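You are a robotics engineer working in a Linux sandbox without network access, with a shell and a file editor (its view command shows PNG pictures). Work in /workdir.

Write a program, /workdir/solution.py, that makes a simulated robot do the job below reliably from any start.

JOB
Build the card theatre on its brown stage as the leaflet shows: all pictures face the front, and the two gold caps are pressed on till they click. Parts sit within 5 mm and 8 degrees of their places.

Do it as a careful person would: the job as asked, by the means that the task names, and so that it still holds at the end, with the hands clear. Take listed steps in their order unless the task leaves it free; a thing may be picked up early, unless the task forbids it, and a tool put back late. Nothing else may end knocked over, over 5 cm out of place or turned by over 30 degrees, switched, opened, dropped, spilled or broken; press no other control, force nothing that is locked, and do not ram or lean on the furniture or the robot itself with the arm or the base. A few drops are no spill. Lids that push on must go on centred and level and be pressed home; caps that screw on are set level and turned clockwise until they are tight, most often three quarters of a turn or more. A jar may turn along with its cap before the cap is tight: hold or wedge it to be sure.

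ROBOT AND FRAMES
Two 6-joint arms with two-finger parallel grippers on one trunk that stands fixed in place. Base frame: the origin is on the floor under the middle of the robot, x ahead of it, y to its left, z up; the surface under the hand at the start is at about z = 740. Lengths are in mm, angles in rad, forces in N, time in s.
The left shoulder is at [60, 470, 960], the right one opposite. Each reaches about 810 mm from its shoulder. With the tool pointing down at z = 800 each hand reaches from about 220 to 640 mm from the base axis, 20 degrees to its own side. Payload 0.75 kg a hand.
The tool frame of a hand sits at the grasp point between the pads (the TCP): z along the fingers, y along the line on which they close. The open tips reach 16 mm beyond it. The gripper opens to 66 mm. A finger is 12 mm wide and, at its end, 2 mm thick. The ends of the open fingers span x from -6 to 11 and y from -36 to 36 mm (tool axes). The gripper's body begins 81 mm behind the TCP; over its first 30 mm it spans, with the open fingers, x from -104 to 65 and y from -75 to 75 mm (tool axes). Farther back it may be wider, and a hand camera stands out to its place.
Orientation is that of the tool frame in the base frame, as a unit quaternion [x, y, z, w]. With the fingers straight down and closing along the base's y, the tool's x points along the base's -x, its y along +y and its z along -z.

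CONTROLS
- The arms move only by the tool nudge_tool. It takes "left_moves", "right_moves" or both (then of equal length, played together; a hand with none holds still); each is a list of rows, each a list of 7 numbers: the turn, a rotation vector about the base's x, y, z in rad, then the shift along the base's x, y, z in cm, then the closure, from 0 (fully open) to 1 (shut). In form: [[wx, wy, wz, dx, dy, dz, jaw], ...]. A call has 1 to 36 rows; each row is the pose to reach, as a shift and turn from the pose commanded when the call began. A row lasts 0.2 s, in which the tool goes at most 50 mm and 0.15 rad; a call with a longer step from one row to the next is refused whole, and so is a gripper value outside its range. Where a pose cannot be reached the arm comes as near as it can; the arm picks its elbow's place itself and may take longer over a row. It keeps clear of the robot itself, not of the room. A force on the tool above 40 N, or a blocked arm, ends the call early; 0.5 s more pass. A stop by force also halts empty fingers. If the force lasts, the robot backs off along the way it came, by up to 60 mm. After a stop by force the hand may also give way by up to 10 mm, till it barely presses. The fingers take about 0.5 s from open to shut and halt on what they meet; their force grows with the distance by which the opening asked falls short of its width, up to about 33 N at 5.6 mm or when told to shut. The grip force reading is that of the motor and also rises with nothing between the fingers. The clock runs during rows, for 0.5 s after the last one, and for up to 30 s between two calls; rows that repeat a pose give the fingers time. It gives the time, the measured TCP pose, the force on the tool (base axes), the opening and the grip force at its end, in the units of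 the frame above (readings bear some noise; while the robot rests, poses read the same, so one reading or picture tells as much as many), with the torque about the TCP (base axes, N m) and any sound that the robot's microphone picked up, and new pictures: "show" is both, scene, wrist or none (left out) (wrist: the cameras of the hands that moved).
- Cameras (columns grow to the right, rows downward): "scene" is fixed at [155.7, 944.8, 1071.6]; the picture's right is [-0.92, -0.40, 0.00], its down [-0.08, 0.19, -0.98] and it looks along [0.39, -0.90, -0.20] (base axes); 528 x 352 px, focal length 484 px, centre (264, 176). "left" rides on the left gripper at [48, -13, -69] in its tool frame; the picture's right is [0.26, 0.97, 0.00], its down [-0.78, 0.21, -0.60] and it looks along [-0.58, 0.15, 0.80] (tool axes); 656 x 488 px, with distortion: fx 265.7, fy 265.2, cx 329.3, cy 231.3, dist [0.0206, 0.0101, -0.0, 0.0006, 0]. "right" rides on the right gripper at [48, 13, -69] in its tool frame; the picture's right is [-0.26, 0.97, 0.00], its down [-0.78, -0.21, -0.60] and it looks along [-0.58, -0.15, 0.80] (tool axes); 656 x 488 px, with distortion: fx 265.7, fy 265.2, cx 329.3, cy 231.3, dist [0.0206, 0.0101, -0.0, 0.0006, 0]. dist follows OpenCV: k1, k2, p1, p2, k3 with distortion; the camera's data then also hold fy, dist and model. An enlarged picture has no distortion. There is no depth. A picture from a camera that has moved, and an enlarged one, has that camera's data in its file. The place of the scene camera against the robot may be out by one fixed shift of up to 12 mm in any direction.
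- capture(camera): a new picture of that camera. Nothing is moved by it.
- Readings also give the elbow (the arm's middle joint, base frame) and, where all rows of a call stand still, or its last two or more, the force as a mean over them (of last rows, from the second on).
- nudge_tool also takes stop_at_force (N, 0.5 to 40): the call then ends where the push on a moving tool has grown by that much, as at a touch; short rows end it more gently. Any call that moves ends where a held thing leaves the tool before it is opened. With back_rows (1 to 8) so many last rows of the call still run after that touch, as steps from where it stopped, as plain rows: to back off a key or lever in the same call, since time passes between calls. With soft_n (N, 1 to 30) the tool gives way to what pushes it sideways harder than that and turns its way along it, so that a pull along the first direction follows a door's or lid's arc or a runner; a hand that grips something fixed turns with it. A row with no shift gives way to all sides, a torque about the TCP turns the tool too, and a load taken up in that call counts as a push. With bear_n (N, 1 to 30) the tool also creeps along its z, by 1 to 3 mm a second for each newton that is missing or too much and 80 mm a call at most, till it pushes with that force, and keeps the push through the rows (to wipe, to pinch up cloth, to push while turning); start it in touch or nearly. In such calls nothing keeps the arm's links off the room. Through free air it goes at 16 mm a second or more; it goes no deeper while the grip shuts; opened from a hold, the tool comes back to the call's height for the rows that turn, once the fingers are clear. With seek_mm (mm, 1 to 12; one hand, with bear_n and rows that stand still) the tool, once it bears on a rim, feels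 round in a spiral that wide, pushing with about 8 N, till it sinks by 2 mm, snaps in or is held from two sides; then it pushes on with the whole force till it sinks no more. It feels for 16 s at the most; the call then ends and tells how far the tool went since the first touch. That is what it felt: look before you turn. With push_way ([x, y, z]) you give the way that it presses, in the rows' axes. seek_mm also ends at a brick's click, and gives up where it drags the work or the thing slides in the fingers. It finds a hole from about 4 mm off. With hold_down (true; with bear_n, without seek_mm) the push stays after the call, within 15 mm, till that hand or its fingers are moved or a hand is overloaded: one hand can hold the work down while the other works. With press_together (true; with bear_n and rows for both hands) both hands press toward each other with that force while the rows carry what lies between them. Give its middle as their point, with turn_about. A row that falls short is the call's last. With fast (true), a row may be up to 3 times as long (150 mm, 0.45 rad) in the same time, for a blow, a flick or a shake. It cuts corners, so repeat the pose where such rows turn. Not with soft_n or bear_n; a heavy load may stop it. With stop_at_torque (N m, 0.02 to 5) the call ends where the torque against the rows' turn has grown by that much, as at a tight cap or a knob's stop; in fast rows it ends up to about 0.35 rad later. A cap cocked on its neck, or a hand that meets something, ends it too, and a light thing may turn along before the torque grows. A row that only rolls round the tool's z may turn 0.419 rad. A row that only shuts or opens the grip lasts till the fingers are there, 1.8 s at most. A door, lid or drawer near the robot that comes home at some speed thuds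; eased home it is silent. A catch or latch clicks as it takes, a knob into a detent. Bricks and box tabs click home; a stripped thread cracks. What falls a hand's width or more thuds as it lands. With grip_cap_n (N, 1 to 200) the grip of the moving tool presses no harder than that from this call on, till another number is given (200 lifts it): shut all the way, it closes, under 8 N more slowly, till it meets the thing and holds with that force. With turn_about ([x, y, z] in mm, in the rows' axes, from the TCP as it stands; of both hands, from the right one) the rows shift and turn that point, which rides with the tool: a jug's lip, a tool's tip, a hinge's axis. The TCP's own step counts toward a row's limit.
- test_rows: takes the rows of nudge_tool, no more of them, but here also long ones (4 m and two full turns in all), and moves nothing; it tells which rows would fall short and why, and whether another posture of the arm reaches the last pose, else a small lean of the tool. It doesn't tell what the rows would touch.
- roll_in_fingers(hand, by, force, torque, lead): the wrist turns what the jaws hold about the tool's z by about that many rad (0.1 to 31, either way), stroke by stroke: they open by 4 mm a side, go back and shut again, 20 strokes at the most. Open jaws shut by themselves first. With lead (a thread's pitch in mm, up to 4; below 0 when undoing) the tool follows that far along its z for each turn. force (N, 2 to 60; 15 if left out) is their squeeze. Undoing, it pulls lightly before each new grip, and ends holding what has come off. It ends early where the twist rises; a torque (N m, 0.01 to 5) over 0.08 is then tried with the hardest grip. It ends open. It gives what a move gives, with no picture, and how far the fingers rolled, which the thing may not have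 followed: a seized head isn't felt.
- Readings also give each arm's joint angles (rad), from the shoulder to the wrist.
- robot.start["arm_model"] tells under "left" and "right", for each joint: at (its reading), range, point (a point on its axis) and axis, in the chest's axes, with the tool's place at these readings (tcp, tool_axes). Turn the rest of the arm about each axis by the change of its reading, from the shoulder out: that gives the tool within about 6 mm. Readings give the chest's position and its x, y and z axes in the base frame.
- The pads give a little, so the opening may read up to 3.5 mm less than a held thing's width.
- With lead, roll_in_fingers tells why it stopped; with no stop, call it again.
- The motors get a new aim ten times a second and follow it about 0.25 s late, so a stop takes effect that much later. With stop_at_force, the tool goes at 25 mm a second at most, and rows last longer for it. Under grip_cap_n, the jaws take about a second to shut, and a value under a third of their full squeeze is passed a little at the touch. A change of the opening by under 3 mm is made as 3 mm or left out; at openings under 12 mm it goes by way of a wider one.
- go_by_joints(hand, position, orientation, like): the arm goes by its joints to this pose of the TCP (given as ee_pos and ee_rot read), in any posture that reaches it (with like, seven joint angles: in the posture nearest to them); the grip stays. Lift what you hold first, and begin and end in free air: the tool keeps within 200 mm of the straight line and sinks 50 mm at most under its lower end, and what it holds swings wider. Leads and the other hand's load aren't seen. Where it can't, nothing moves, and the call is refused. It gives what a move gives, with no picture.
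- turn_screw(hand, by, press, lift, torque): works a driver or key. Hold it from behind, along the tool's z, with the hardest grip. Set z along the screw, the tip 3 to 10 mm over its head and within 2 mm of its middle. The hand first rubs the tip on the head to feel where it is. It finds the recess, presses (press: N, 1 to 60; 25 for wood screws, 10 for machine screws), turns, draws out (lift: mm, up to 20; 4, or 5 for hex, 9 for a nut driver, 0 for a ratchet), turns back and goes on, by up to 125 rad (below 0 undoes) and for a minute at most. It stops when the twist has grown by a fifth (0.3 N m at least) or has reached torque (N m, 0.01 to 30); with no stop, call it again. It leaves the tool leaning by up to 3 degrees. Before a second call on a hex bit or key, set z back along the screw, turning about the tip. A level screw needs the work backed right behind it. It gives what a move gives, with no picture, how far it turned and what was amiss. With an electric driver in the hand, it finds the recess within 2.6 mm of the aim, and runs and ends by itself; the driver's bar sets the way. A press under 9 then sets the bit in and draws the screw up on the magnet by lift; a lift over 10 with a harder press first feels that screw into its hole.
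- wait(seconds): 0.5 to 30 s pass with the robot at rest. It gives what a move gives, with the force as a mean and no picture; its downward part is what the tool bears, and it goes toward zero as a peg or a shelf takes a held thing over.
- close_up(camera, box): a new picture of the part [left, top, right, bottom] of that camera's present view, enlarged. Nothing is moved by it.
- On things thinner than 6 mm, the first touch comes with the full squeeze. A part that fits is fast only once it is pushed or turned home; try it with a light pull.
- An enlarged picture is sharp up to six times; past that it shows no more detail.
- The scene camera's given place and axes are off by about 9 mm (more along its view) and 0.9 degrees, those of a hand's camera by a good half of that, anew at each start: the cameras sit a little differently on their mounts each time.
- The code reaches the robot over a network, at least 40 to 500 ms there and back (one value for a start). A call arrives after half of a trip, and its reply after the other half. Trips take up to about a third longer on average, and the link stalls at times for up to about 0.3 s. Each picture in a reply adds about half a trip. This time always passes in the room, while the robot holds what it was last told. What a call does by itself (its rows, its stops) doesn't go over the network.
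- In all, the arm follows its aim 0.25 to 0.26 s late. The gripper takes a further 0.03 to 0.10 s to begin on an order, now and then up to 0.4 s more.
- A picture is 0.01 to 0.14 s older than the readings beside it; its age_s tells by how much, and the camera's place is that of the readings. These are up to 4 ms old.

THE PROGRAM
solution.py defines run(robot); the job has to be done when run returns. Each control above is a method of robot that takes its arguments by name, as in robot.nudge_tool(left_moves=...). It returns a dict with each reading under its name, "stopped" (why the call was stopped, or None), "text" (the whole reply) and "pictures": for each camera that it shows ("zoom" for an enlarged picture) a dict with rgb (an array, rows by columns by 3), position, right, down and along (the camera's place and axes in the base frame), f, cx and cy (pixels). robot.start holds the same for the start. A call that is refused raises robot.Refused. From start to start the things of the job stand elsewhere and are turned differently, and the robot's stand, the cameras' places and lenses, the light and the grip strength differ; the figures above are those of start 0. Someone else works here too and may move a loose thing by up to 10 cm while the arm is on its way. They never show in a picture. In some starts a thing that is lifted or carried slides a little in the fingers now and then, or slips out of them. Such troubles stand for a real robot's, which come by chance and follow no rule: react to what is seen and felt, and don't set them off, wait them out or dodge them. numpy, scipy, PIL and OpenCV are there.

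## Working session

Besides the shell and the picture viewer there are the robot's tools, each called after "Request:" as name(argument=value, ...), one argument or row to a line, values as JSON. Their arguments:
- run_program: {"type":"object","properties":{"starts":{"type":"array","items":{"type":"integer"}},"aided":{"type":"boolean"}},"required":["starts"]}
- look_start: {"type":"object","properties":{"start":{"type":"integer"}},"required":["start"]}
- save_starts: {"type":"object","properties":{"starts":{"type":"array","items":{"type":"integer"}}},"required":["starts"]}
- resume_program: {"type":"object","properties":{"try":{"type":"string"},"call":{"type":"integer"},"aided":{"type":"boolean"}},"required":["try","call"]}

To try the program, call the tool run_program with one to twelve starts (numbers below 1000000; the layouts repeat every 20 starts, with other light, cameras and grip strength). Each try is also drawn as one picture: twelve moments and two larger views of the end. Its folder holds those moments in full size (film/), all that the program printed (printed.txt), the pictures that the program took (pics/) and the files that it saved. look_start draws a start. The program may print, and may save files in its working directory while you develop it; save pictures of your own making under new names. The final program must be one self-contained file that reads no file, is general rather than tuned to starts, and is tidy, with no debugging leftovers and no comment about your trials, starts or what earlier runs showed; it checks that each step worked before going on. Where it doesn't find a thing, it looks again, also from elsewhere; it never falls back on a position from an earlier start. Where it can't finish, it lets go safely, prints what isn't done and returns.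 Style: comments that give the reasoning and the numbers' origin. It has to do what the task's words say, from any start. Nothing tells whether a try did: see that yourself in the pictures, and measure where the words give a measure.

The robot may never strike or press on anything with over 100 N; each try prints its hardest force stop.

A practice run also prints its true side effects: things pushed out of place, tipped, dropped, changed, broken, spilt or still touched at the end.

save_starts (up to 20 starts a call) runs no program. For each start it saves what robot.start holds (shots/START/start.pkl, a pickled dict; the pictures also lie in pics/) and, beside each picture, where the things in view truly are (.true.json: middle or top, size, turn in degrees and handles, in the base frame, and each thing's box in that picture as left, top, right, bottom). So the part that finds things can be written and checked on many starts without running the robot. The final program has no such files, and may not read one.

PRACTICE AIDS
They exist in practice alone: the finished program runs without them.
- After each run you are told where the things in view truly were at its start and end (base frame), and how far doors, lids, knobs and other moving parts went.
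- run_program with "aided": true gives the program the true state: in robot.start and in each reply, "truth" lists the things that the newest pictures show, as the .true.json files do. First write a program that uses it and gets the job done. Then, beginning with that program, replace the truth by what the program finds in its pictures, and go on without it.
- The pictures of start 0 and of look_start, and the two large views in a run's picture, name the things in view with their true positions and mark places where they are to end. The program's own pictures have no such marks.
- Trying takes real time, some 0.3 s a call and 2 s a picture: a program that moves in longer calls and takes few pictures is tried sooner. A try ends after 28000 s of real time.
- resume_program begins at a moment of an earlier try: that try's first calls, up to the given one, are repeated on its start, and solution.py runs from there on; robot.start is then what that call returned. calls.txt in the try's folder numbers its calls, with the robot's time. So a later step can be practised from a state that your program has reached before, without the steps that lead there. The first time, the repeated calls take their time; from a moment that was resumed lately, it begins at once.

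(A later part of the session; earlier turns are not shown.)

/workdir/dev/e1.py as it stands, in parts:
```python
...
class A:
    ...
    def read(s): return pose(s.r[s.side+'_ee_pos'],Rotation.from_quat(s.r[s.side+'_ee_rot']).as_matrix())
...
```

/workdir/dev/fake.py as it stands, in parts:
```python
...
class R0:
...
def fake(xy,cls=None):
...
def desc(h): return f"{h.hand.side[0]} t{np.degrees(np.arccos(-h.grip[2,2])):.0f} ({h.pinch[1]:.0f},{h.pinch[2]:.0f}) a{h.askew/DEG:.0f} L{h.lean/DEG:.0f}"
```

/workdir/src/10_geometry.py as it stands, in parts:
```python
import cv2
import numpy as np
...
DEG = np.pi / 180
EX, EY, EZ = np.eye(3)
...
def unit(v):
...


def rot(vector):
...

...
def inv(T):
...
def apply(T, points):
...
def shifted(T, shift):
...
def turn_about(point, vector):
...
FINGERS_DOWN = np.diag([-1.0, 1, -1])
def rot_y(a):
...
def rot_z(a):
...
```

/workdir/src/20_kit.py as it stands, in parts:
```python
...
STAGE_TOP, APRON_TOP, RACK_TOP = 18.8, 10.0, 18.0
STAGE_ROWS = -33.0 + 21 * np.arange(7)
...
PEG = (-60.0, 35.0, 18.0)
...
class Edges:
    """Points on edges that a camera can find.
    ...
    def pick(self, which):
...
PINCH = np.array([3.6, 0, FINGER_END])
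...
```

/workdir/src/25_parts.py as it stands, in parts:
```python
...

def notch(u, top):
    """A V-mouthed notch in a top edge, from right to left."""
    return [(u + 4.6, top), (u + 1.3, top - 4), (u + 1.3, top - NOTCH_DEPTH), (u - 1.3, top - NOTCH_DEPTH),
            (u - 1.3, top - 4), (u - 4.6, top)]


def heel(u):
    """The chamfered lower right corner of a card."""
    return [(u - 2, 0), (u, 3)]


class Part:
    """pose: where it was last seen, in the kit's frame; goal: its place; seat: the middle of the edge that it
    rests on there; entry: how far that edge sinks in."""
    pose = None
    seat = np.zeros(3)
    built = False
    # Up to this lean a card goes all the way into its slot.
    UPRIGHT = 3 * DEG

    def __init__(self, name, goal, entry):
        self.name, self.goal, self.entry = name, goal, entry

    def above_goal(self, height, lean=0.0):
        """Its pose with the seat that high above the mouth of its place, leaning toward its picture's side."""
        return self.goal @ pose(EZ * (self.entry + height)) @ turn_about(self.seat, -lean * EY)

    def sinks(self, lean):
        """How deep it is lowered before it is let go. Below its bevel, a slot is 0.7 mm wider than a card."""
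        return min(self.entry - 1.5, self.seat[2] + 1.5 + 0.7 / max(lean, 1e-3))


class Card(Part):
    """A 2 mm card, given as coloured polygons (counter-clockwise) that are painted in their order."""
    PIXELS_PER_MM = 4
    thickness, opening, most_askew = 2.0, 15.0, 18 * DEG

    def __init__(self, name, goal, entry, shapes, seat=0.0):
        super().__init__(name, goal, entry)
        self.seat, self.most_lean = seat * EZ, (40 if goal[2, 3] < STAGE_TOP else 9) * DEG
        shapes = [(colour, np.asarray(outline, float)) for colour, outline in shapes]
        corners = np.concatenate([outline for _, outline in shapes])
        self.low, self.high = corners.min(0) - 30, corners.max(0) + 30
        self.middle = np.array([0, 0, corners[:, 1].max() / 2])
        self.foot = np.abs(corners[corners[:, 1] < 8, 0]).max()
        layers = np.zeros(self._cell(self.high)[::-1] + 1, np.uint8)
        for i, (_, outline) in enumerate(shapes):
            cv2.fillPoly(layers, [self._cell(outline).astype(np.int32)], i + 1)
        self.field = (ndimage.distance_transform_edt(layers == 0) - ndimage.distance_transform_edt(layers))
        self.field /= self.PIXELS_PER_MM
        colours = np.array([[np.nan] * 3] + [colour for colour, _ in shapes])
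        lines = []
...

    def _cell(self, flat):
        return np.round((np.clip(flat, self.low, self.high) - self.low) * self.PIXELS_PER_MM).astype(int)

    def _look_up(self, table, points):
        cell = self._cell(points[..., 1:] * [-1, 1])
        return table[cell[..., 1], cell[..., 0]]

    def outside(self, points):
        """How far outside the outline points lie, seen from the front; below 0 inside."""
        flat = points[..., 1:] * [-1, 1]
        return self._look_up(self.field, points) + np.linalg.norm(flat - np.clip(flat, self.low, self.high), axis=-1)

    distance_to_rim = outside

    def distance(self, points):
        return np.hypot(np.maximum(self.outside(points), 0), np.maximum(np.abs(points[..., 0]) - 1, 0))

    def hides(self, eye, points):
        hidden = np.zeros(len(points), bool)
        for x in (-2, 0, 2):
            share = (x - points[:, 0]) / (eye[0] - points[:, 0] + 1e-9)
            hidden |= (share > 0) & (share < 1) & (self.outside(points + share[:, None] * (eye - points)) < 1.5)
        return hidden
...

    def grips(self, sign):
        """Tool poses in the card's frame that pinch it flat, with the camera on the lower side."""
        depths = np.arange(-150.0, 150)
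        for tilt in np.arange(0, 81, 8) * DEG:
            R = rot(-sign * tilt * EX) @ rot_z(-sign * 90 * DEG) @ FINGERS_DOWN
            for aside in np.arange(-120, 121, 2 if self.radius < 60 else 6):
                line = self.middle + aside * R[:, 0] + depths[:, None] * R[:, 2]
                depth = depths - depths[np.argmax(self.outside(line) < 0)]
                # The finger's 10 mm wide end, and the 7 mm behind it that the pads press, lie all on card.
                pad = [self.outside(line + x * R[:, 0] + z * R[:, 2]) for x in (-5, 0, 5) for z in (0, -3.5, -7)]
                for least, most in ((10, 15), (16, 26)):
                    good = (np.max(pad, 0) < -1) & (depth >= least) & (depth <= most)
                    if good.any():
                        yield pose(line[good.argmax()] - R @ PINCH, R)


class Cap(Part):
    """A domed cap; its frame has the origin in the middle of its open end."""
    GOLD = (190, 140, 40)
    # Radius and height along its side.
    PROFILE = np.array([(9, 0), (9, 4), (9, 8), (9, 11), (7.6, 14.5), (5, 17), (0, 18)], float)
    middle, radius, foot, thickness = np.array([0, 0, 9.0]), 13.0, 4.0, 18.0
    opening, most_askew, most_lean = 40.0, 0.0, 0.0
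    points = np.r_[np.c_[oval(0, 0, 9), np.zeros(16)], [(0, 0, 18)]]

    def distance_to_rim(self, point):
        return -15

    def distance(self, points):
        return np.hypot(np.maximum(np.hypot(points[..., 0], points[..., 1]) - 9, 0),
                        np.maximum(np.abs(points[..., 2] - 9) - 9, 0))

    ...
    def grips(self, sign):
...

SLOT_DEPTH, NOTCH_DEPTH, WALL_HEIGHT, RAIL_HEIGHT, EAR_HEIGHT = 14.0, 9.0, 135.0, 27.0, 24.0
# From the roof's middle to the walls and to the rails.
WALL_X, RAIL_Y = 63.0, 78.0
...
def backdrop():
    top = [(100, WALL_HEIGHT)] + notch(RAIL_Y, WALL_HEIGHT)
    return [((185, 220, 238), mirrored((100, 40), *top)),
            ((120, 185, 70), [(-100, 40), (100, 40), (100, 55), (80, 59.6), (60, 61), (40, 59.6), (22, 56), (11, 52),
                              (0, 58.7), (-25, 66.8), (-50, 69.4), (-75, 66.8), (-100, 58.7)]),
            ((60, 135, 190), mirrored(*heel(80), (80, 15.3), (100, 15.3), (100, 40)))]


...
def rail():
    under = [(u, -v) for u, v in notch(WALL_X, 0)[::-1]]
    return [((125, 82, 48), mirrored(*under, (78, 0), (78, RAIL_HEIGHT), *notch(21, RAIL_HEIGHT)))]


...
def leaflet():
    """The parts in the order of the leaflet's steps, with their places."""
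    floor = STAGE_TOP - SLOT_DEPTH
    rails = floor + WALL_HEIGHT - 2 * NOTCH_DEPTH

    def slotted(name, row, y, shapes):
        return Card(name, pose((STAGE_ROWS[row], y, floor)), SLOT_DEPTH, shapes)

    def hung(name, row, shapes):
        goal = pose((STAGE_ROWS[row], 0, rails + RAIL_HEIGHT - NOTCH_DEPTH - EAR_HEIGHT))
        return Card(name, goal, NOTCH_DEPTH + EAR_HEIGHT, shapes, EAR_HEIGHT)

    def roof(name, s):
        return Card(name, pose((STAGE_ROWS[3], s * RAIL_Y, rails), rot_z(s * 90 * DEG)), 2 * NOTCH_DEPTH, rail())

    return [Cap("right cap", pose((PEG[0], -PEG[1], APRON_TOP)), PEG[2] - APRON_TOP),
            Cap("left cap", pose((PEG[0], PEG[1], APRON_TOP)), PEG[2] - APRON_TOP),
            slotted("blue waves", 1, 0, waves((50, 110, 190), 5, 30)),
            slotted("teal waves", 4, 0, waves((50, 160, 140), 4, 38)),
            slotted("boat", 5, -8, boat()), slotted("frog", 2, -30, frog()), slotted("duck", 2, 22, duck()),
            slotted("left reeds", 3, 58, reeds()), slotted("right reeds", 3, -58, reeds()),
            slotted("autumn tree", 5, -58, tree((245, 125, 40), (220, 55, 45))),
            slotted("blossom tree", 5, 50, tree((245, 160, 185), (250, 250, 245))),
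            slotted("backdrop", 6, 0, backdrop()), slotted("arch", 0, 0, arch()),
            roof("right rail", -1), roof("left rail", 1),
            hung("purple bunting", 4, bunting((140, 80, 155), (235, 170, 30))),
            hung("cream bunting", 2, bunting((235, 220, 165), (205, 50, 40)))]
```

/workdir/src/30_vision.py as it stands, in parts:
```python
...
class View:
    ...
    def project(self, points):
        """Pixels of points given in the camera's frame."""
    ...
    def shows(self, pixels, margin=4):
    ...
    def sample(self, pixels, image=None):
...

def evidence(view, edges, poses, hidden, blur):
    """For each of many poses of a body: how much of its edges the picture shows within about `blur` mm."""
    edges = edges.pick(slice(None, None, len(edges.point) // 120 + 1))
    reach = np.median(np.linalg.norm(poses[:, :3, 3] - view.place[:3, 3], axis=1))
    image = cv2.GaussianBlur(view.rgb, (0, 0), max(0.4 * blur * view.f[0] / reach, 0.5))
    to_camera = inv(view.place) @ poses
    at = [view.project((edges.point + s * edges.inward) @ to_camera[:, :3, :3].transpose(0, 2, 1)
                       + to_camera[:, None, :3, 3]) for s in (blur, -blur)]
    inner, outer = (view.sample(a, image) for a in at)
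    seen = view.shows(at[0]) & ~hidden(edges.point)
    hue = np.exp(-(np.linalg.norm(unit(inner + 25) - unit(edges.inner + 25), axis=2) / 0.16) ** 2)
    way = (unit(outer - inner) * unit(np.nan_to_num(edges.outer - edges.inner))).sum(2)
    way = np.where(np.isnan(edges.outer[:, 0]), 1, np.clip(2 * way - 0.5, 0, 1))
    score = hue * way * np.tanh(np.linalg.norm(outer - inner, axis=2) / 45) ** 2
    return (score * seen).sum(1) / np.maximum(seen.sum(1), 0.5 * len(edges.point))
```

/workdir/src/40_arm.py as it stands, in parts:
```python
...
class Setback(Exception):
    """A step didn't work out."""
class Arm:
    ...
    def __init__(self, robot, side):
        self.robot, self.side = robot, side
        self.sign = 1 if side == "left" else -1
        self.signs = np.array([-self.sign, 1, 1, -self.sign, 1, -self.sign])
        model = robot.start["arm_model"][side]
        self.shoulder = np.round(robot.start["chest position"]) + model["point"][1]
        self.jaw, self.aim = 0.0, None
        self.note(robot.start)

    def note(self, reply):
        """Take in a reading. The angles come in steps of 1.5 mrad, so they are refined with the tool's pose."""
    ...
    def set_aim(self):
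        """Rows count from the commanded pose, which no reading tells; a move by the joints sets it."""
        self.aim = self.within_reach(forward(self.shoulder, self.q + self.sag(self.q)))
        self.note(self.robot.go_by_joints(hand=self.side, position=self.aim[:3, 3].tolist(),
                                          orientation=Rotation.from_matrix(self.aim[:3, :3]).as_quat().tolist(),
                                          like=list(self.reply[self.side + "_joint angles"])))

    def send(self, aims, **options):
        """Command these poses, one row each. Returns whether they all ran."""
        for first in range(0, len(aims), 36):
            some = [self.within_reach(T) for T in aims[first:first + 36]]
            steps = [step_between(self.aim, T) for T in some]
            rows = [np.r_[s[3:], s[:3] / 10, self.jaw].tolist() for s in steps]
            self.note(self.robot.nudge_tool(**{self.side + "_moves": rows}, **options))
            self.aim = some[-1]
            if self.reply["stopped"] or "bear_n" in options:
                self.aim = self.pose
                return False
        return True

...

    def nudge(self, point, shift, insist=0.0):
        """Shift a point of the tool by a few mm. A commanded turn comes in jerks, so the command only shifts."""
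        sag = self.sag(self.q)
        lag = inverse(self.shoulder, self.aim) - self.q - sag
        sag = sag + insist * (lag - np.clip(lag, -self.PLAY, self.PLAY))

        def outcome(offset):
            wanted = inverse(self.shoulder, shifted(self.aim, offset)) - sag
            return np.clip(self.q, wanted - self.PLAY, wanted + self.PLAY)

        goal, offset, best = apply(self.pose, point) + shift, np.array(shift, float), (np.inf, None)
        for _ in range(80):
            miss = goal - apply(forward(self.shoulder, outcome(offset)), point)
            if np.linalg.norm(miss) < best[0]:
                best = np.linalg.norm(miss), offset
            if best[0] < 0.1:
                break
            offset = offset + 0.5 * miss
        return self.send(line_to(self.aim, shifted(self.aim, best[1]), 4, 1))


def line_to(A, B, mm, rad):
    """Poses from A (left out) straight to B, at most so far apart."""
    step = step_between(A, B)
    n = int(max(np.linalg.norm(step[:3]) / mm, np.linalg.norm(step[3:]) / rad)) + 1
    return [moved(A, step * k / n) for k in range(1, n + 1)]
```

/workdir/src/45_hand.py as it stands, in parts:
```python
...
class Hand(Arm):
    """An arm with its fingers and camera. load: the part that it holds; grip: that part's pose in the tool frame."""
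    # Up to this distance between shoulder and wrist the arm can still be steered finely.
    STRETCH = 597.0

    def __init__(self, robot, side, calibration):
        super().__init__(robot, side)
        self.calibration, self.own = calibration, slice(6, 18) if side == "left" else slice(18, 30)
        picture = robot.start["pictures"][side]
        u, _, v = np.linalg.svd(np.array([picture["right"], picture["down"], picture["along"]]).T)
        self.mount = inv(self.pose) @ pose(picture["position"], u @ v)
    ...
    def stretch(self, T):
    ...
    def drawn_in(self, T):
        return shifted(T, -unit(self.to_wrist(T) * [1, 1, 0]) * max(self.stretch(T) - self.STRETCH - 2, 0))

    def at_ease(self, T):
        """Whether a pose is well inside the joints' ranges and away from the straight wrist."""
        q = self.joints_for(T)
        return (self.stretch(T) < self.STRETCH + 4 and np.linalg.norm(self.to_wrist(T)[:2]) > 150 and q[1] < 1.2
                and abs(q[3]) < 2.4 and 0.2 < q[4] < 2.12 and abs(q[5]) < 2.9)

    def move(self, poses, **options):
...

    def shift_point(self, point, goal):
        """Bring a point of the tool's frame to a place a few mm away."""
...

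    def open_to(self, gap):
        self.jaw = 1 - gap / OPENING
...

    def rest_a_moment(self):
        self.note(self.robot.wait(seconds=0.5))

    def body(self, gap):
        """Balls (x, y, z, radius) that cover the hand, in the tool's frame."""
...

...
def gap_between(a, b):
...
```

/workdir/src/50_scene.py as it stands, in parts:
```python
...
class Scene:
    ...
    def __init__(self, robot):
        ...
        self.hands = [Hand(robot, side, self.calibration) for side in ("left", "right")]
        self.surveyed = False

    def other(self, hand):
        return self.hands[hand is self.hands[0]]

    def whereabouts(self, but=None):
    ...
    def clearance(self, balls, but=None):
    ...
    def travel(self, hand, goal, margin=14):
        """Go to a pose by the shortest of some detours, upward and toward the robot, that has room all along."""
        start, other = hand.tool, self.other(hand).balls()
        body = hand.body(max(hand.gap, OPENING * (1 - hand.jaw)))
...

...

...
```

View /tmp/a.png

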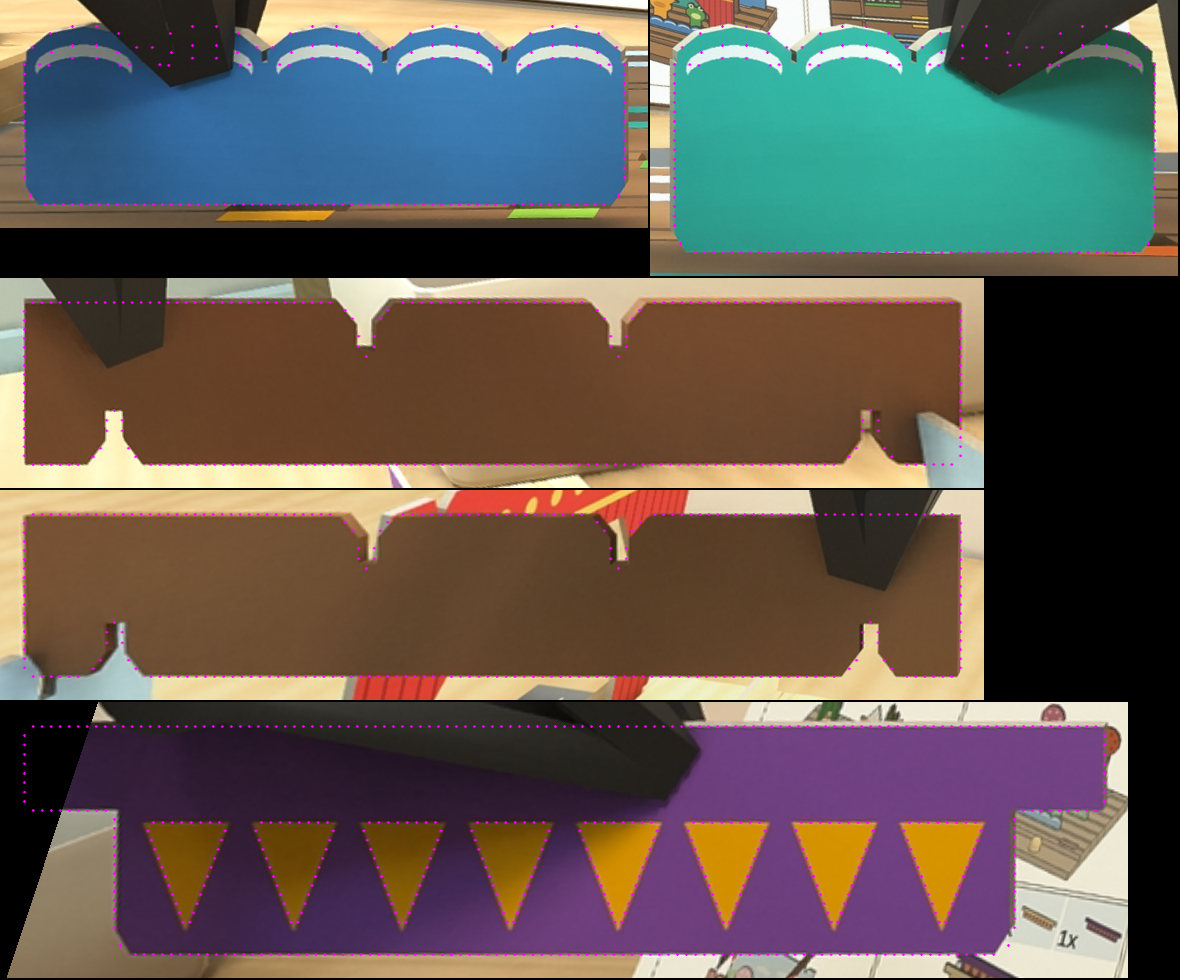

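```bash
cd /workdir && python3 - <<'EOF'
s=open('src/25_parts.py').read()
a=s.index('def notch(u, top):'); b=s.index('def heel(u):')
s=s[:a]+'''def notch(u, top, depth, mouth=4):
    """A V-mouthed notch in a top edge, from right to left."""
    side = [(4.6, top), (1.3, top - mouth), (1.3, top - depth)]
    return [(u + du, v) for du, v in side] + [(u - du, v) for du, v in side[::-1]]


'''+s[b:]
a=s.index('class Part:'); b=s.index('    def _cell(self, flat):')
s=s[:a]+'''class Part:
    """pose: where it was last seen, in the kit's frame; goal: its place; entry: how far it sinks in there.

    ends: the two ends of the edge that it rests on; play: how far off they may be, across and along that edge,
    when it is lowered (about half of what its place's bevels take in); sway: how far that place has shifted
    toward the back because the walls lean.
    """
    pose, built, sway = None, False, 0.0
    # Up to this lean a card goes all the way into its slot.
    UPRIGHT = 3 * DEG

    def __init__(self, name, goal, entry, ends):
        self.name, self.goal, self.entry = name, goal, entry
        self.ends = np.array([ends, np.multiply(ends, [1, -1, 1])], float)
        self.seat = self.ends.mean(0)

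    def above_goal(self, height, lean=0.0):
        """Its pose with the seat that high above the mouth of its place, leaning toward its picture's side."""
        return shifted(self.goal, (self.sway, 0, self.entry + height)) @ turn_about(self.seat, -lean * EY)

    def off_mouth(self, T):
        """For both ends at the pose T: how far across, along and above the mouth of its place they are."""
        return apply(inv(self.above_goal(0)) @ T, self.ends) - self.ends


class Card(Part):
    """A 2 mm card, given as coloured polygons (counter-clockwise) that are painted in their order."""
    PIXELS_PER_MM = 4
    thickness, opening, most_askew, most_lean, play = 2.0, 15.0, 18 * DEG, 40 * DEG, (0.7, 2.0)

    def __init__(self, name, goal, entry, shapes, ends=None):
        shapes = [(colour, np.asarray(outline, float)) for colour, outline in shapes]
        corners = np.concatenate([outline for _, outline in shapes])
        self.low, self.high = corners.min(0) - 30, corners.max(0) + 30
        self.middle = np.array([0, 0, corners[:, 1].max() / 2])
        self.foot = np.abs(corners[corners[:, 1] < 8, 0]).max()
        super().__init__(name, goal, entry, ends or (0, self.foot - 2, 0))
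        layers = np.zeros(self._cell(self.high)[::-1] + 1, np.uint8)
        for i, (_, outline) in enumerate(shapes):
            cv2.fillPoly(layers, [self._cell(outline).astype(np.int32)], i + 1)
        self.field = (ndimage.distance_transform_edt(layers == 0) - ndimage.distance_transform_edt(layers))
        self.field /= self.PIXELS_PER_MM
        colours = np.array([[np.nan] * 3] + [colour for colour, _ in shapes])
        lines = []
        for colour, outline in shapes:
            outline = np.c_[-np.ones(len(outline)), -outline[:, 0], outline[:, 1]]
            for a, b in zip(outline, np.roll(outline, -1, 0)):
                lines.append(Edges.line(a, b, unit(np.cross(b - a, EX)), colour, spacing=1.5))
        edges = Edges(lines)
        inner, edges.outer = (colours[self._look_up(layers, edges.point + s * edges.inward)] for s in (0.55, -0.55))
        self.front = edges.pick((inner == edges.inner).all(1) & (inner != edges.outer).any(1))
        self.rim = self.front.pick(np.isnan(self.front.outer[:, 0]))
        self.points = self.rim.point[np.unique(self.rim.point // 6, axis=0, return_index=True)[1]] * [0, 1, 1]
        self.radius = np.linalg.norm(self.points - self.middle, axis=1).max()

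'''+s[b:]
a=s.index('    def grips(self, sign):\n        """Tool poses in the card'); b=s.index('class Cap(Part):')
s=s[:a]+'''    def grips(self, sign):
        """Tool poses in the card's frame that pinch it flat, with the camera on the lower side, and their costs."""
        depths = np.arange(-150.0, 150)
        # The part of the fingers that presses, with a margin for missing the aim.
        pad = np.array([(x, 0, z) for x in (-7, -4, 0, 4, 7) for z in (2, -1, -4, -7, -10)])
        for tilt in np.arange(0, 81, 8) * DEG:
            R = rot(-sign * tilt * EX) @ rot_z(-sign * 90 * DEG) @ FINGERS_DOWN
            for aside in np.arange(-120, 121, 3 if self.radius < 60 else 6):
                line = self.middle + aside * R[:, 0] + depths[:, None] * R[:, 2]
                inside = np.flatnonzero(self.outside(line) < 0)
                for pinch in line[inside[0] + np.array([7, 11, 16, 23])] if len(inside) else ():
                    bare = (self.outside(pinch + pad @ R.T) > 0).mean()
                    # Far from the middle, friction in a slot would turn the card in the fingers.
                    if bare < 0.4:
                        yield pose(pinch - R @ PINCH, R), 3 * bare + 0.5 * (pinch[1] / 50) ** 2


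class RoofCard(Card):
    play = (1.5, 1.5)


class Rail(RoofCard):
    most_lean = Part.UPRIGHT


class Bunting(RoofCard):
    """It hangs by its ears, so it rights itself."""
    most_lean = 20 * DEG


'''+s[b:]
s=s.replace("    distance_to_rim = outside\n\n","").replace('''    def distance_to_rim(self, point):
        return -15

''','')
s=s.replace("opening, most_askew, most_lean = 40.0, 0.0, 0.0","opening, most_askew, most_lean, play = 36.0, 0.0, 0.0, (0.8, 0.8)")
a=s.index('    def grips(self, sign):\n        for tilt in np.arange(0, 49'); b=s.index('SLOT_DEPTH, NOTCH_DEPTH, WALL')
s=s[:a]+'''    def grips(self, sign):
        for turn in np.arange(0, 46, 15) * DEG:
            for tilt in np.arange(0, 49, 4) * DEG:
                R = rot_z(-sign * turn) @ rot_y(-tilt) @ FINGERS_DOWN
                yield pose(9 * EZ - R @ (PINCH - 4 * EZ), R), 0.1 * turn


'''+s[b:]
s=s.replace("notch(RAIL_Y, WALL_HEIGHT)","notch(RAIL_Y, WALL_HEIGHT, NOTCH_DEPTH)").replace("notch(WALL_X, 0)","notch(WALL_X, 0, NOTCH_DEPTH, 5)").replace("notch(21, RAIL_HEIGHT)","notch(21, RAIL_HEIGHT, EAR_NOTCH)")
s=s.replace("SLOT_DEPTH, NOTCH_DEPTH, WALL_HEIGHT, RAIL_HEIGHT, EAR_HEIGHT = 14.0, 9.0, 135.0","SLOT_DEPTH, NOTCH_DEPTH, EAR_NOTCH, WALL_HEIGHT, RAIL_HEIGHT, EAR_HEIGHT = 14.0, 9.0, 7.0, 135.0")
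a=s.index('    def hung(name'); b=s.index('            slotted("blue waves"')
s=s[:a]+'''    def hung(name, row, shapes):
        goal = pose((STAGE_ROWS[row], 0, rails + RAIL_HEIGHT - EAR_NOTCH - EAR_HEIGHT))
        return Bunting(name, goal, EAR_NOTCH, shapes, (0, RAIL_Y, EAR_HEIGHT))

    def roof(name, s):
        goal = pose((STAGE_ROWS[3], s * RAIL_Y, rails), rot_z(s * 90 * DEG))
        return Rail(name, goal, 2 * NOTCH_DEPTH, rail(), (0, WALL_X, 0))

    def cap(name, s):
        return Cap(name, pose((PEG[0], s * PEG[1], APRON_TOP)), PEG[2] - APRON_TOP, (0, 0, 0))

    return [cap("right cap", -1), cap("left cap", 1),
'''+s[b:]
open('src/25_parts.py','w').write(s)

s=open('src/40_arm.py').read()
s=s.replace('''        self.jaw, self.aim = 0.0, None
        self.note(robot.start)
''','''        self.jaw, self.aim, self.other = 0.0, None, None
        self.note(robot.start)

    def call(self, control, **arguments):
        """An arm at rest creeps, so both arms take in every reply."""
        reply = control(**arguments)
        self.note(reply)
        self.other.note(reply)
''')
s=s.replace('''        self.note(self.robot.go_by_joints(hand=self.side, position=self.aim[:3, 3].tolist(),
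                                          orientation=Rotation.from_matrix(self.aim[:3, :3]).as_quat().tolist(),
                                          like=list(self.reply[self.side + "_joint angles"])))''','''        self.call(self.robot.go_by_joints, hand=self.side, position=self.aim[:3, 3].tolist(),
                  orientation=Rotation.from_matrix(self.aim[:3, :3]).as_quat().tolist(),
                  like=list(self.reply[self.side + "_joint angles"]))''')
s=s.replace('''self.note(self.robot.nudge_tool(**{self.side + "_moves": rows}, **options))''','''self.call(self.robot.nudge_tool, **{self.side + "_moves": rows}, **options)''')
a=s.index('    def nudge(self, point'); b=s.index('def line_to(')
s=s[:a].rstrip()+'\n\n\n'+s[b:]
open('src/40_arm.py','w').write(s)

s=open('src/45_hand.py').read()
a=s.index('    def shift_point(self'); b=s.index('    def open_to(self')
s=s[:a]+'''    def steer(self, T, near_enough, tries=8):
        """Aim at a nearby pose again and again; friction leaves each try about a millimetre off."""
        for _ in range(tries):
            if near_enough():
                return True
            self.move([T], insist=0.5)
        return near_enough()

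    def settle_at(self, T, mm):
        return self.steer(T, lambda: np.linalg.norm(apply(self.tool, PINCH) - apply(T, PINCH)) < mm, 4)

'''+s[b:]
s=s.replace("self.note(self.robot.wait(seconds=0.5))","self.call(self.robot.wait, seconds=0.5)")
s=s.replace("STRETCH = 597.0","STRETCH = 595.0").replace("max(self.stretch(T) - self.STRETCH - 2, 0)","max(self.stretch(T) - self.STRETCH - 5, 0)").replace("self.stretch(T) < self.STRETCH + 4","self.stretch(T) < self.STRETCH + 7")
open('src/45_hand.py','w').write(s)

s=open('src/30_vision.py').read()
a=s.index('def evidence(')
s=s[:a]+'''def evidence(view, edges, poses, blur):
    """For each of many poses of a body: how much of its edges the picture shows within about `blur` mm."""
    edges = edges.pick(slice(None, None, len(edges.point) // 120 + 1))
    reach = np.median(np.linalg.norm(poses[:, :3, 3] - view.place[:3, 3], axis=1))
    image = cv2.GaussianBlur(view.rgb, (0, 0), max(0.4 * blur * view.f[0] / reach, 0.5))
    scores = []
    for to_camera in np.array_split(inv(view.place) @ poses, len(poses) // 3000 + 1):
        at = [view.project((edges.point + s * edges.inward) @ to_camera[:, :3, :3].transpose(0, 2, 1)
                           + to_camera[:, None, :3, 3]) for s in (blur, -blur)]
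        inner, outer = (view.sample(a, image) for a in at)
        seen = view.shows(at[0])
        hue = np.exp(-(np.linalg.norm(unit(inner + 25) - unit(edges.inner + 25), axis=2) / 0.16) ** 2)
        way = (unit(outer - inner) * unit(np.nan_to_num(edges.outer - edges.inner))).sum(2)
        way = np.where(np.isnan(edges.outer[:, 0]), 1, np.clip(2 * way - 0.5, 0, 1))
        score = hue * way * np.tanh(np.linalg.norm(outer - inner, axis=2) / 45) ** 2
        scores.append((score * seen).sum(1) / np.maximum(seen.sum(1), 0.7 * len(edges.point)))
    return np.concatenate(scores)
'''
open('src/30_vision.py','w').write(s)
EOF
cat > src/55_plan.py <<'EOF'

# ----------------------------------------------------------------------------------------------
# Choosing hands and grips
# ----------------------------------------------------------------------------------------------

LEANS = np.arange(0, 41) * DEG
LEANING = np.array([pose(rotation=rot_y(-lean)) for lean in LEANS])


class Hold:
    """One way for a hand to hold a part. grip: the tool's pose in the part's frame.

    Fingers that pinch a card flat have their wrist in the card's plane, and the rear rows can lie beyond its
    reach. Then the fingers take the card a little askew, and bring it to its slot leaning toward the robot.
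    The costs only rank the holds; 1 stands for a drawback like a lean of 10 degrees.
    """

    def __init__(self, scene, hand, part, grip, cost=0.0):
        self.scene, self.hand, self.part, self.grip = scene, hand, part, grip
        self.pinch, self.cost = apply(grip, PINCH), cost + 0.4 * (1 + grip[2, 2])
        self.askew, self.taking = self.least_lean(part.pose, self.pinch)
        self.lean, self.placing = self.least_lean(part.above_goal(0), part.seat)

    def least_lean(self, T, pivot):
        tools = T @ pose(pivot) @ LEANING @ pose(-pivot) @ self.grip
        within = self.hand.stretch(np.array([pose(-10 * EZ), pose(15 * EZ)])[:, None] @ tools).max(0) <= Hand.STRETCH
        return (LEANS[within.argmax()], tools[within.argmax()]) if within.any() else (np.inf, tools[0])

    def strain(self, T):
        return 0.5 * (max(self.hand.stretch(T) - 560, 0) / 35) ** 2

    def crowding(self, T):
        """A cost for having little room at a pose."""
        body = self.hand.body(self.part.opening)
        bulk = body[body[:, 3] > 5]
        room = min(self.scene.clearance(self.hand.balls(T, body), self.part),
                   (self.part.distance(apply(self.grip, bulk[:, :3])) - bulk[:, 3]).min())
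        return (max(12 - room, 0) / 9) ** 2 if room > 1.5 and self.hand.at_ease(T) else np.inf

    def cost_to_take(self, roughly=False):
        if self.askew > self.part.most_askew:
            return np.inf
        cost = (self.askew / (10 * DEG)) ** 2 + self.strain(self.taking)
        return cost if roughly else cost + self.crowding(self.taking)

    def cost_to_place(self, roughly=False):
        part = self.part
        if self.lean > part.most_lean:
            return np.inf
        cost = (self.lean / (10 * DEG)) ** 2 + 0.5 * (self.lean > part.UPRIGHT) + self.strain(self.placing)
        if roughly:
            return cost
        T = part.above_goal(-part.sinks(self.lean), self.lean)
        upper = apply(T, part.points[part.points[:, 2] > part.seat[2] + 12])
        if self.lean > part.UPRIGHT and self.scene.clearance(np.c_[upper, np.ones(len(upper))], part) < 1:
            cost += 20
        return cost + self.crowding(T @ self.grip)

    def covering(self):
        body = self.hand.body(self.part.opening + 6)
        return np.c_[apply(self.grip, body[:, :3]), body[:, 3]]


def by_cost(holds, cost, most=np.inf):
    """Yields (cost, hold), the cheapest first. cost(hold, True) is quick to work out and never too high."""
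    queue = [(hold.cost + cost(hold, True), True, i) for i, hold in enumerate(holds)]
    heapq.heapify(queue)
    while queue and queue[0][0] < most:
        least, rough, i = heapq.heappop(queue)
        if rough:
            heapq.heappush(queue, (holds[i].cost + cost(holds[i], False), False, i))
        else:
            yield least, holds[i]


def plan(scene, part):
    """The holds that bring a part to its place: one, or two if it is better passed to the other hand."""
    holds = [[Hold(scene, hand, part, *grip) for grip in part.grips(hand.sign)] for hand in scene.hands]
    best, hold = next(by_cost(holds[0] + holds[1], lambda h, roughly: h.cost_to_take(roughly) + h.cost_to_place(roughly)),
                      (np.inf, None))
    way, passing = [hold], 3.0
    for givers, takers in (holds, holds[::-1]) if isinstance(part, Card) else ():
        # The two hands come from either side, which keeps their motors apart.
        givers, takers = ([h for h in some if h.grip[2, 2] > -0.95] for some in (givers, takers))
        givers = [(a, giver, giver.covering()) for a, giver in by_cost(givers, Hold.cost_to_take, best - passing)]
        for b, taker in by_cost(takers, Hold.cost_to_place) if givers else ():
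            if passing + givers[0][0] + b >= best:
                break
            covered = taker.covering()
            for a, giver, balls in givers:
                if passing + a + b >= best:
                    break
                room = gap_between(balls, covered) if np.linalg.norm(giver.pinch - taker.pinch) > 8 else 0
                cost = passing + a + b + (max(12 - room, 0) / 6) ** 2
                if room > 5 and cost < best:
                    best, way = cost, [giver, taker]
    if best == np.inf:
        raise Setback(f"no hand can bring the {part.name} to its place")
    return way
EOF
sed -i 's/^import cv2/import functools\nimport heapq\n\nimport cv2/' src/10_geometry.py
python3 - <<'EOF'
s=open('/workdir/src/45_hand.py').read()
s=s.replace("    def body(self, gap):","    @functools.lru_cache(64)\n    def body(self, gap):")
open('/workdir/src/45_hand.py','w').write(s)
s=open('/workdir/src/50_scene.py').read()
s=s.replace('''        self.surveyed = False

    def other(self, hand):
        return self.hands[hand is self.hands[0]]
''','''        self.hands[0].other, self.hands[1].other = self.hands[::-1]
        self.surveyed = False
''').replace("self.other(hand)","hand.other")
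open('/workdir/src/50_scene.py','w').write(s)
EOF
cat > dev/p1.py <<'EOF'
exec(open('/workdir/dev/fake.py').read())
for xy in eval(sys.argv[1]):
    sc=fake(xy); out=[]; t0=time.time()
    for p in sc.parts:
        if isinstance(p,RoofCard): p.sway=-5
        try: out.append(p.name[:7]+': '+' > '.join(desc(h) for h in plan(sc,p)))
        except Setback: out.append(p.name+': NONE')
        p.pose=p.goal
    print(xy,round(time.time()-t0),' | '.join(out),flush=True)
EOF
(python3 dev/p1.py "[(600,35),(550,85),(400,-115),(500,85)]" > /tmp/o1 & python3 dev/p1.py "[(600,-65),(550,-65),(500,-115),(550,35)]" > /tmp/o2; wait); cat /tmp/o1 /tmp/o2
```

```text
Traceback (most recent call last):
  File "/workdir/dev/p1.py", line 6, in <module>
    try: out.append(p.name[:7]+': '+' > '.join(desc(h) for h in plan(sc,p)))
                                                                ~~~~^^^^^^
  File "/workdir/src/55_plan.py", line 79, in plan
    best, hold = next(by_cost(holds[0] + holds[1], lambda h, roughly: h.cost_to_take(roughly) + h.cost_to_place(roughly)),
                 ~~~~^^^^^^^^^^^^^^^^^^^^^^^^^^^^^^^^^^^^^^^^^^^^^^^^^^^^^^^^^^^^^^^^^^^^^^^^^^^^^^^^^^^^^^^^^^^^^^^^^^^^^
  File "/workdir/src/55_plan.py", line 71, in by_cost
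    heapq.heappush(queue, (holds[i].cost + cost(holds[i], False), False, i))
                                           ~~~~^^^^^^^^^^^^^^^^^
  File "/workdir/src/55_plan.py", line 79, in <lambda>
    best, hold = next(by_cost(holds[0] + holds[1], lambda h, roughly: h.cost_to_take(roughly) + h.cost_to_place(roughly)),
                                                                                                ~~~~~~~~~~~~~~~^^^^^^^^^
  File "/workdir/src/55_plan.py", line 53, in cost_to_place
    T = part.above_goal(-part.sinks(self.lean), self.lean)
                         ^^^^^^^^^^
AttributeError: 'Cap' object has no attribute 'sinks'
Traceback (most recent call last):
  File "/workdir/dev/p1.py", line 6, in <module>
    try: out.append(p.name[:7]+': '+' > '.join(desc(h) for h in plan(sc,p)))
                                                                ~~~~^^^^^^
  File "/workdir/src/55_plan.py", line 79, in plan
    best, hold = next(by_cost(holds[0] + holds[1], lambda h, roughly: h.cost_to_take(roughly) + h.cost_to_place(roughly)),
                 ~~~~^^^^^^^^^^^^^^^^^^^^^^^^^^^^^^^^^^^^^^^^^^^^^^^^^^^^^^^^^^^^^^^^^^^^^^^^^^^^^^^^^^^^^^^^^^^^^^^^^^^^^
  File "/workdir/src/55_plan.py", line 71, in by_cost
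    heapq.heappush(queue, (holds[i].cost + cost(holds[i], False), False, i))
                                           ~~~~^^^^^^^^^^^^^^^^^
  File "/workdir/src/55_plan.py", line 79, in <lambda>
    best, hold = next(by_cost(holds[0] + holds[1], lambda h, roughly: h.cost_to_take(roughly) + h.cost_to_place(roughly)),
                                                                                                ~~~~~~~~~~~~~~~^^^^^^^^^
  File "/workdir/src/55_plan.py", line 53, in cost_to_place
    T = part.above_goal(-part.sinks(self.lean), self.lean)
                         ^^^^^^^^^^
AttributeError: 'Cap' object has no attribute 'sinks'
```

```bash
cd /workdir && python3 - <<'EOF'
s=open('src/25_parts.py').read()
s=s.replace('''    def off_mouth(self, T):''','''    def sinks(self, lean):
        """How deep it is lowered before it is let go. Below its bevel, a slot is 0.6 mm wider than a card."""
        return min(self.entry - 1.5, self.bevel + 0.6 / max(lean, 1e-3))

    def off_mouth(self, T):''').replace("pose, built, sway = None, False, 0.0","pose, built, sway, bevel = None, False, 0.0, 1.5").replace("    play = (1.5, 1.5)\n","    play, bevel = (1.5, 1.5), 4.0\n")
open('src/25_parts.py','w').write(s)
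EOF
(python3 dev/p1.py "[(600,35),(550,85),(400,-115),(500,85)]" > /tmp/o1 & python3 dev/p1.py "[(600,-65),(550,-65),(500,-115),(550,35)]" > /tmp/o2; wait); cat /tmp/o1 /tmp/o2
```

```text
(600, 35) 20 right c: l t40 (-1,6) a0 L0 | left ca: l t20 (0,5) a0 L0 | blue wa: l t40 (-1,23) a0 L5 | teal wa: r t32 (-27,28) a0 L36 > l t40 (32,25) a29 L18 | boat: r t40 (-2,58) a0 L38 > l t48 (7,47) ainf L27 | frog: r t48 (-3,38) a0 L14 | duck: l t48 (-11,45) a0 L6 | left re: l t24 (6,52) a0 L13 | right r: r t32 (10,58) a0 L22 | autumn : r t56 (-9,79) a0 L23 | blossom: l t56 (9,79) a0 L15 | backdro: l t24 (90,79) a18 L23 | arch: r t32 (-94,48) a18 L0 | right r: r t56 (-3,23) a0 L0 | left ra: l t40 (6,21) a0 L0 | purple : l t40 (51,33) a1 L20 | cream b: r t40 (-14,26) a3 L29 > l t56 (20,25) ainf L3
(550, 85) 20 right c: l t12 (0,5) a0 L0 | left ca: l t0 (0,5) a0 L0 | blue wa: l t16 (18,23) a0 L0 | teal wa: l t56 (8,28) a0 L0 | boat: r t40 (-2,58) a0 L36 > l t48 (8,44) ainf L4 | frog: r t48 (-3,38) a0 L9 | duck: l t32 (-1,34) a0 L0 | left re: l t24 (-7,47) a0 L0 | right r: l t48 (7,62) a11 L0 | autumn : r t56 (-9,79) a0 L16 | blossom: l t56 (3,79) a0 L0 | backdro: l t48 (22,119) a6 L8 | arch: r t56 (-38,122) a6 L0 | right r: r t56 (-3,23) a0 L0 | left ra: l t24 (-3,21) a0 L0 | purple : l t56 (15,29) a0 L0 | cream b: r t56 (-36,29) a0 L7
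(400, -115) 14 right c: r t0 (0,5) a0 L0 | left ca: r t0 (0,5) a0 L0 | blue wa: l t32 (1,23) a0 L0 | teal wa: r t16 (-11,26) a0 L0 | boat: r t0 (0,51) a0 L0 | frog: r t0 (0,38) a0 L0 | duck: r t16 (2,36) a0 L0 | left re: r t24 (7,47) a0 L0 | right r: r t0 (0,48) a0 L0 | autumn : r t0 (0,84) a0 L0 | blossom: l t48 (-0,72) a0 L0 | backdro: l t56 (27,122) a0 L0 | arch: r t0 (0,124) a0 L0 | right r: r t0 (0,20) a0 L0 | left ra: l t40 (6,21) a0 L0 | purple : l t48 (18,27) a0 L0 | cream b: r t0 (0,27) a0 L0
(500, 85) 23 right c: l t0 (0,5) a0 L0 | left ca: l t0 (0,5) a0 L0 | blue wa: l t0 (21,22) a0 L0 | teal wa: l t48 (10,28) a0 L0 | boat: r t32 (-7,42) a0 L27 > l t56 (9,43) ainf L0 | frog: r t56 (-2,39) a0 L0 | duck: l t8 (3,32) a0 L0 | left re: l t8 (2,51) a0 L0 | right r: l t40 (0,54) a4 L0 | autumn : r t64 (5,85) a0 L2 | blossom: l t32 (3,69) a0 L0 | backdro: l t48 (22,119) a0 L0 | arch: r t48 (-22,119) a0 L0 | right r: r t56 (0,21) a0 L0 | left ra: l t0 (6,20) a0 L0 | purple : l t40 (14,26) a0 L0 | cream b: r t56 (-15,29) a0 L0
(600, -65) 25 right c: r t12 (0,5) a0 L0 | left ca: r t36 (0,6) a0 L0 | blue wa: l t24 (18,19) a0 L34 > r t56 (-22,23) ainf L0 | teal wa: r t32 (-11,26) a0 L19 | boat: r t40 (1,55) a0 L21 | frog: r t56 (-2,39) a0 L0 | duck: r t48 (-8,50) a14 L5 | left re: l t32 (7,61) a0 L24 | right r: r t32 (10,58) a0 L8 | autumn : r t56 (-3,79) a0 L12 | blossom: l t48 (1,85) a0 L30 | backdrop: NONE | arch: r t16 (-94,90) a18 L0 | right r: r t40 (1,21) a0 L0 | left ra: l t56 (36,23) a0 L0 | purple : l t40 (14,26) a4 Linf > r t48 (-40,30) ainf L15 | cream b: r t40 (-45,26) a1 L3
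(550, -65) 22 right c: r t0 (0,5) a0 L0 | left ca: r t20 (0,5) a0 L0 | blue wa: l t40 (2,22) a0 L11 | teal wa: r t32 (-11,26) a0 L6 | boat: r t40 (1,55) a0 L8 | frog: r t32 (-3,37) a0 L0 | duck: r t56 (-8,50) a0 L0 | left re: l t32 (7,61) a0 L12 | right r: r t24 (7,47) a0 L0 | autumn : r t56 (2,83) a0 L0 | blossom: l t56 (9,79) a0 L14 | backdro: l t64 (86,123) a4 L13 | arch: r t40 (1,123) a5 L0 | right r: r t24 (3,21) a0 L0 | left ra: l t56 (-0,21) a0 L0 | purple : l t40 (14,26) a0 L34 > r t56 (-20,25) ainf L0 | cream b: r t40 (-14,26) a0 L0
(500, -115) 18 right c: r t0 (0,5) a0 L0 | left ca: r t0 (0,5) a0 L0 | blue wa: l t40 (2,22) a0 L11 | teal wa: r t16 (-11,26) a0 L0 | boat: r t32 (1,47) a0 L0 | frog: r t0 (0,33) a0 L0 | duck: r t40 (-3,38) a0 L0 | left re: r t48 (1,55) a0 L0 | right r: r t0 (-3,45) a0 L0 | autumn : r t24 (-1,71) a0 L0 | blossom: l t64 (-1,84) a0 L9 | backdro: l t72 (78,118) a0 L7 | arch: r t16 (-0,112) a0 L0 | right r: r t0 (-6,20) a0 L0 | left ra: l t56 (3,23) a0 L0 | purple : l t40 (14,26) a0 L34 > r t48 (-13,23) ainf L0 | cream b: r t8 (-13,26) a0 L0
(550, 35) 21 right c: r t28 (0,5) a0 L0 | left ca: l t8 (0,5) a0 L0 | blue wa: l t32 (1,23) a0 L0 | teal wa: l t40 (32,30) a10 L3 | boat: r t32 (-11,43) a0 L27 > l t56 (5,51) ainf L10 | frog: r t64 (-0,41) a0 L0 | duck: l t40 (-0,35) a0 L0 | left re: l t24 (6,52) a0 L2 | right r: r t32 (10,58) a0 L10 | autumn : r t56 (-3,79) a0 L9 | blossom: l t56 (3,79) a0 L2 | backdro: l t56 (38,122) a5 L9 | arch: r t48 (-22,119) a6 L0 | right r: r t40 (-6,21) a0 L0 | left ra: l t32 (-10,21) a0 L0 | purple : l t56 (15,29) a0 L1 | cream b: r t56 (-26,29) a0 L0
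```

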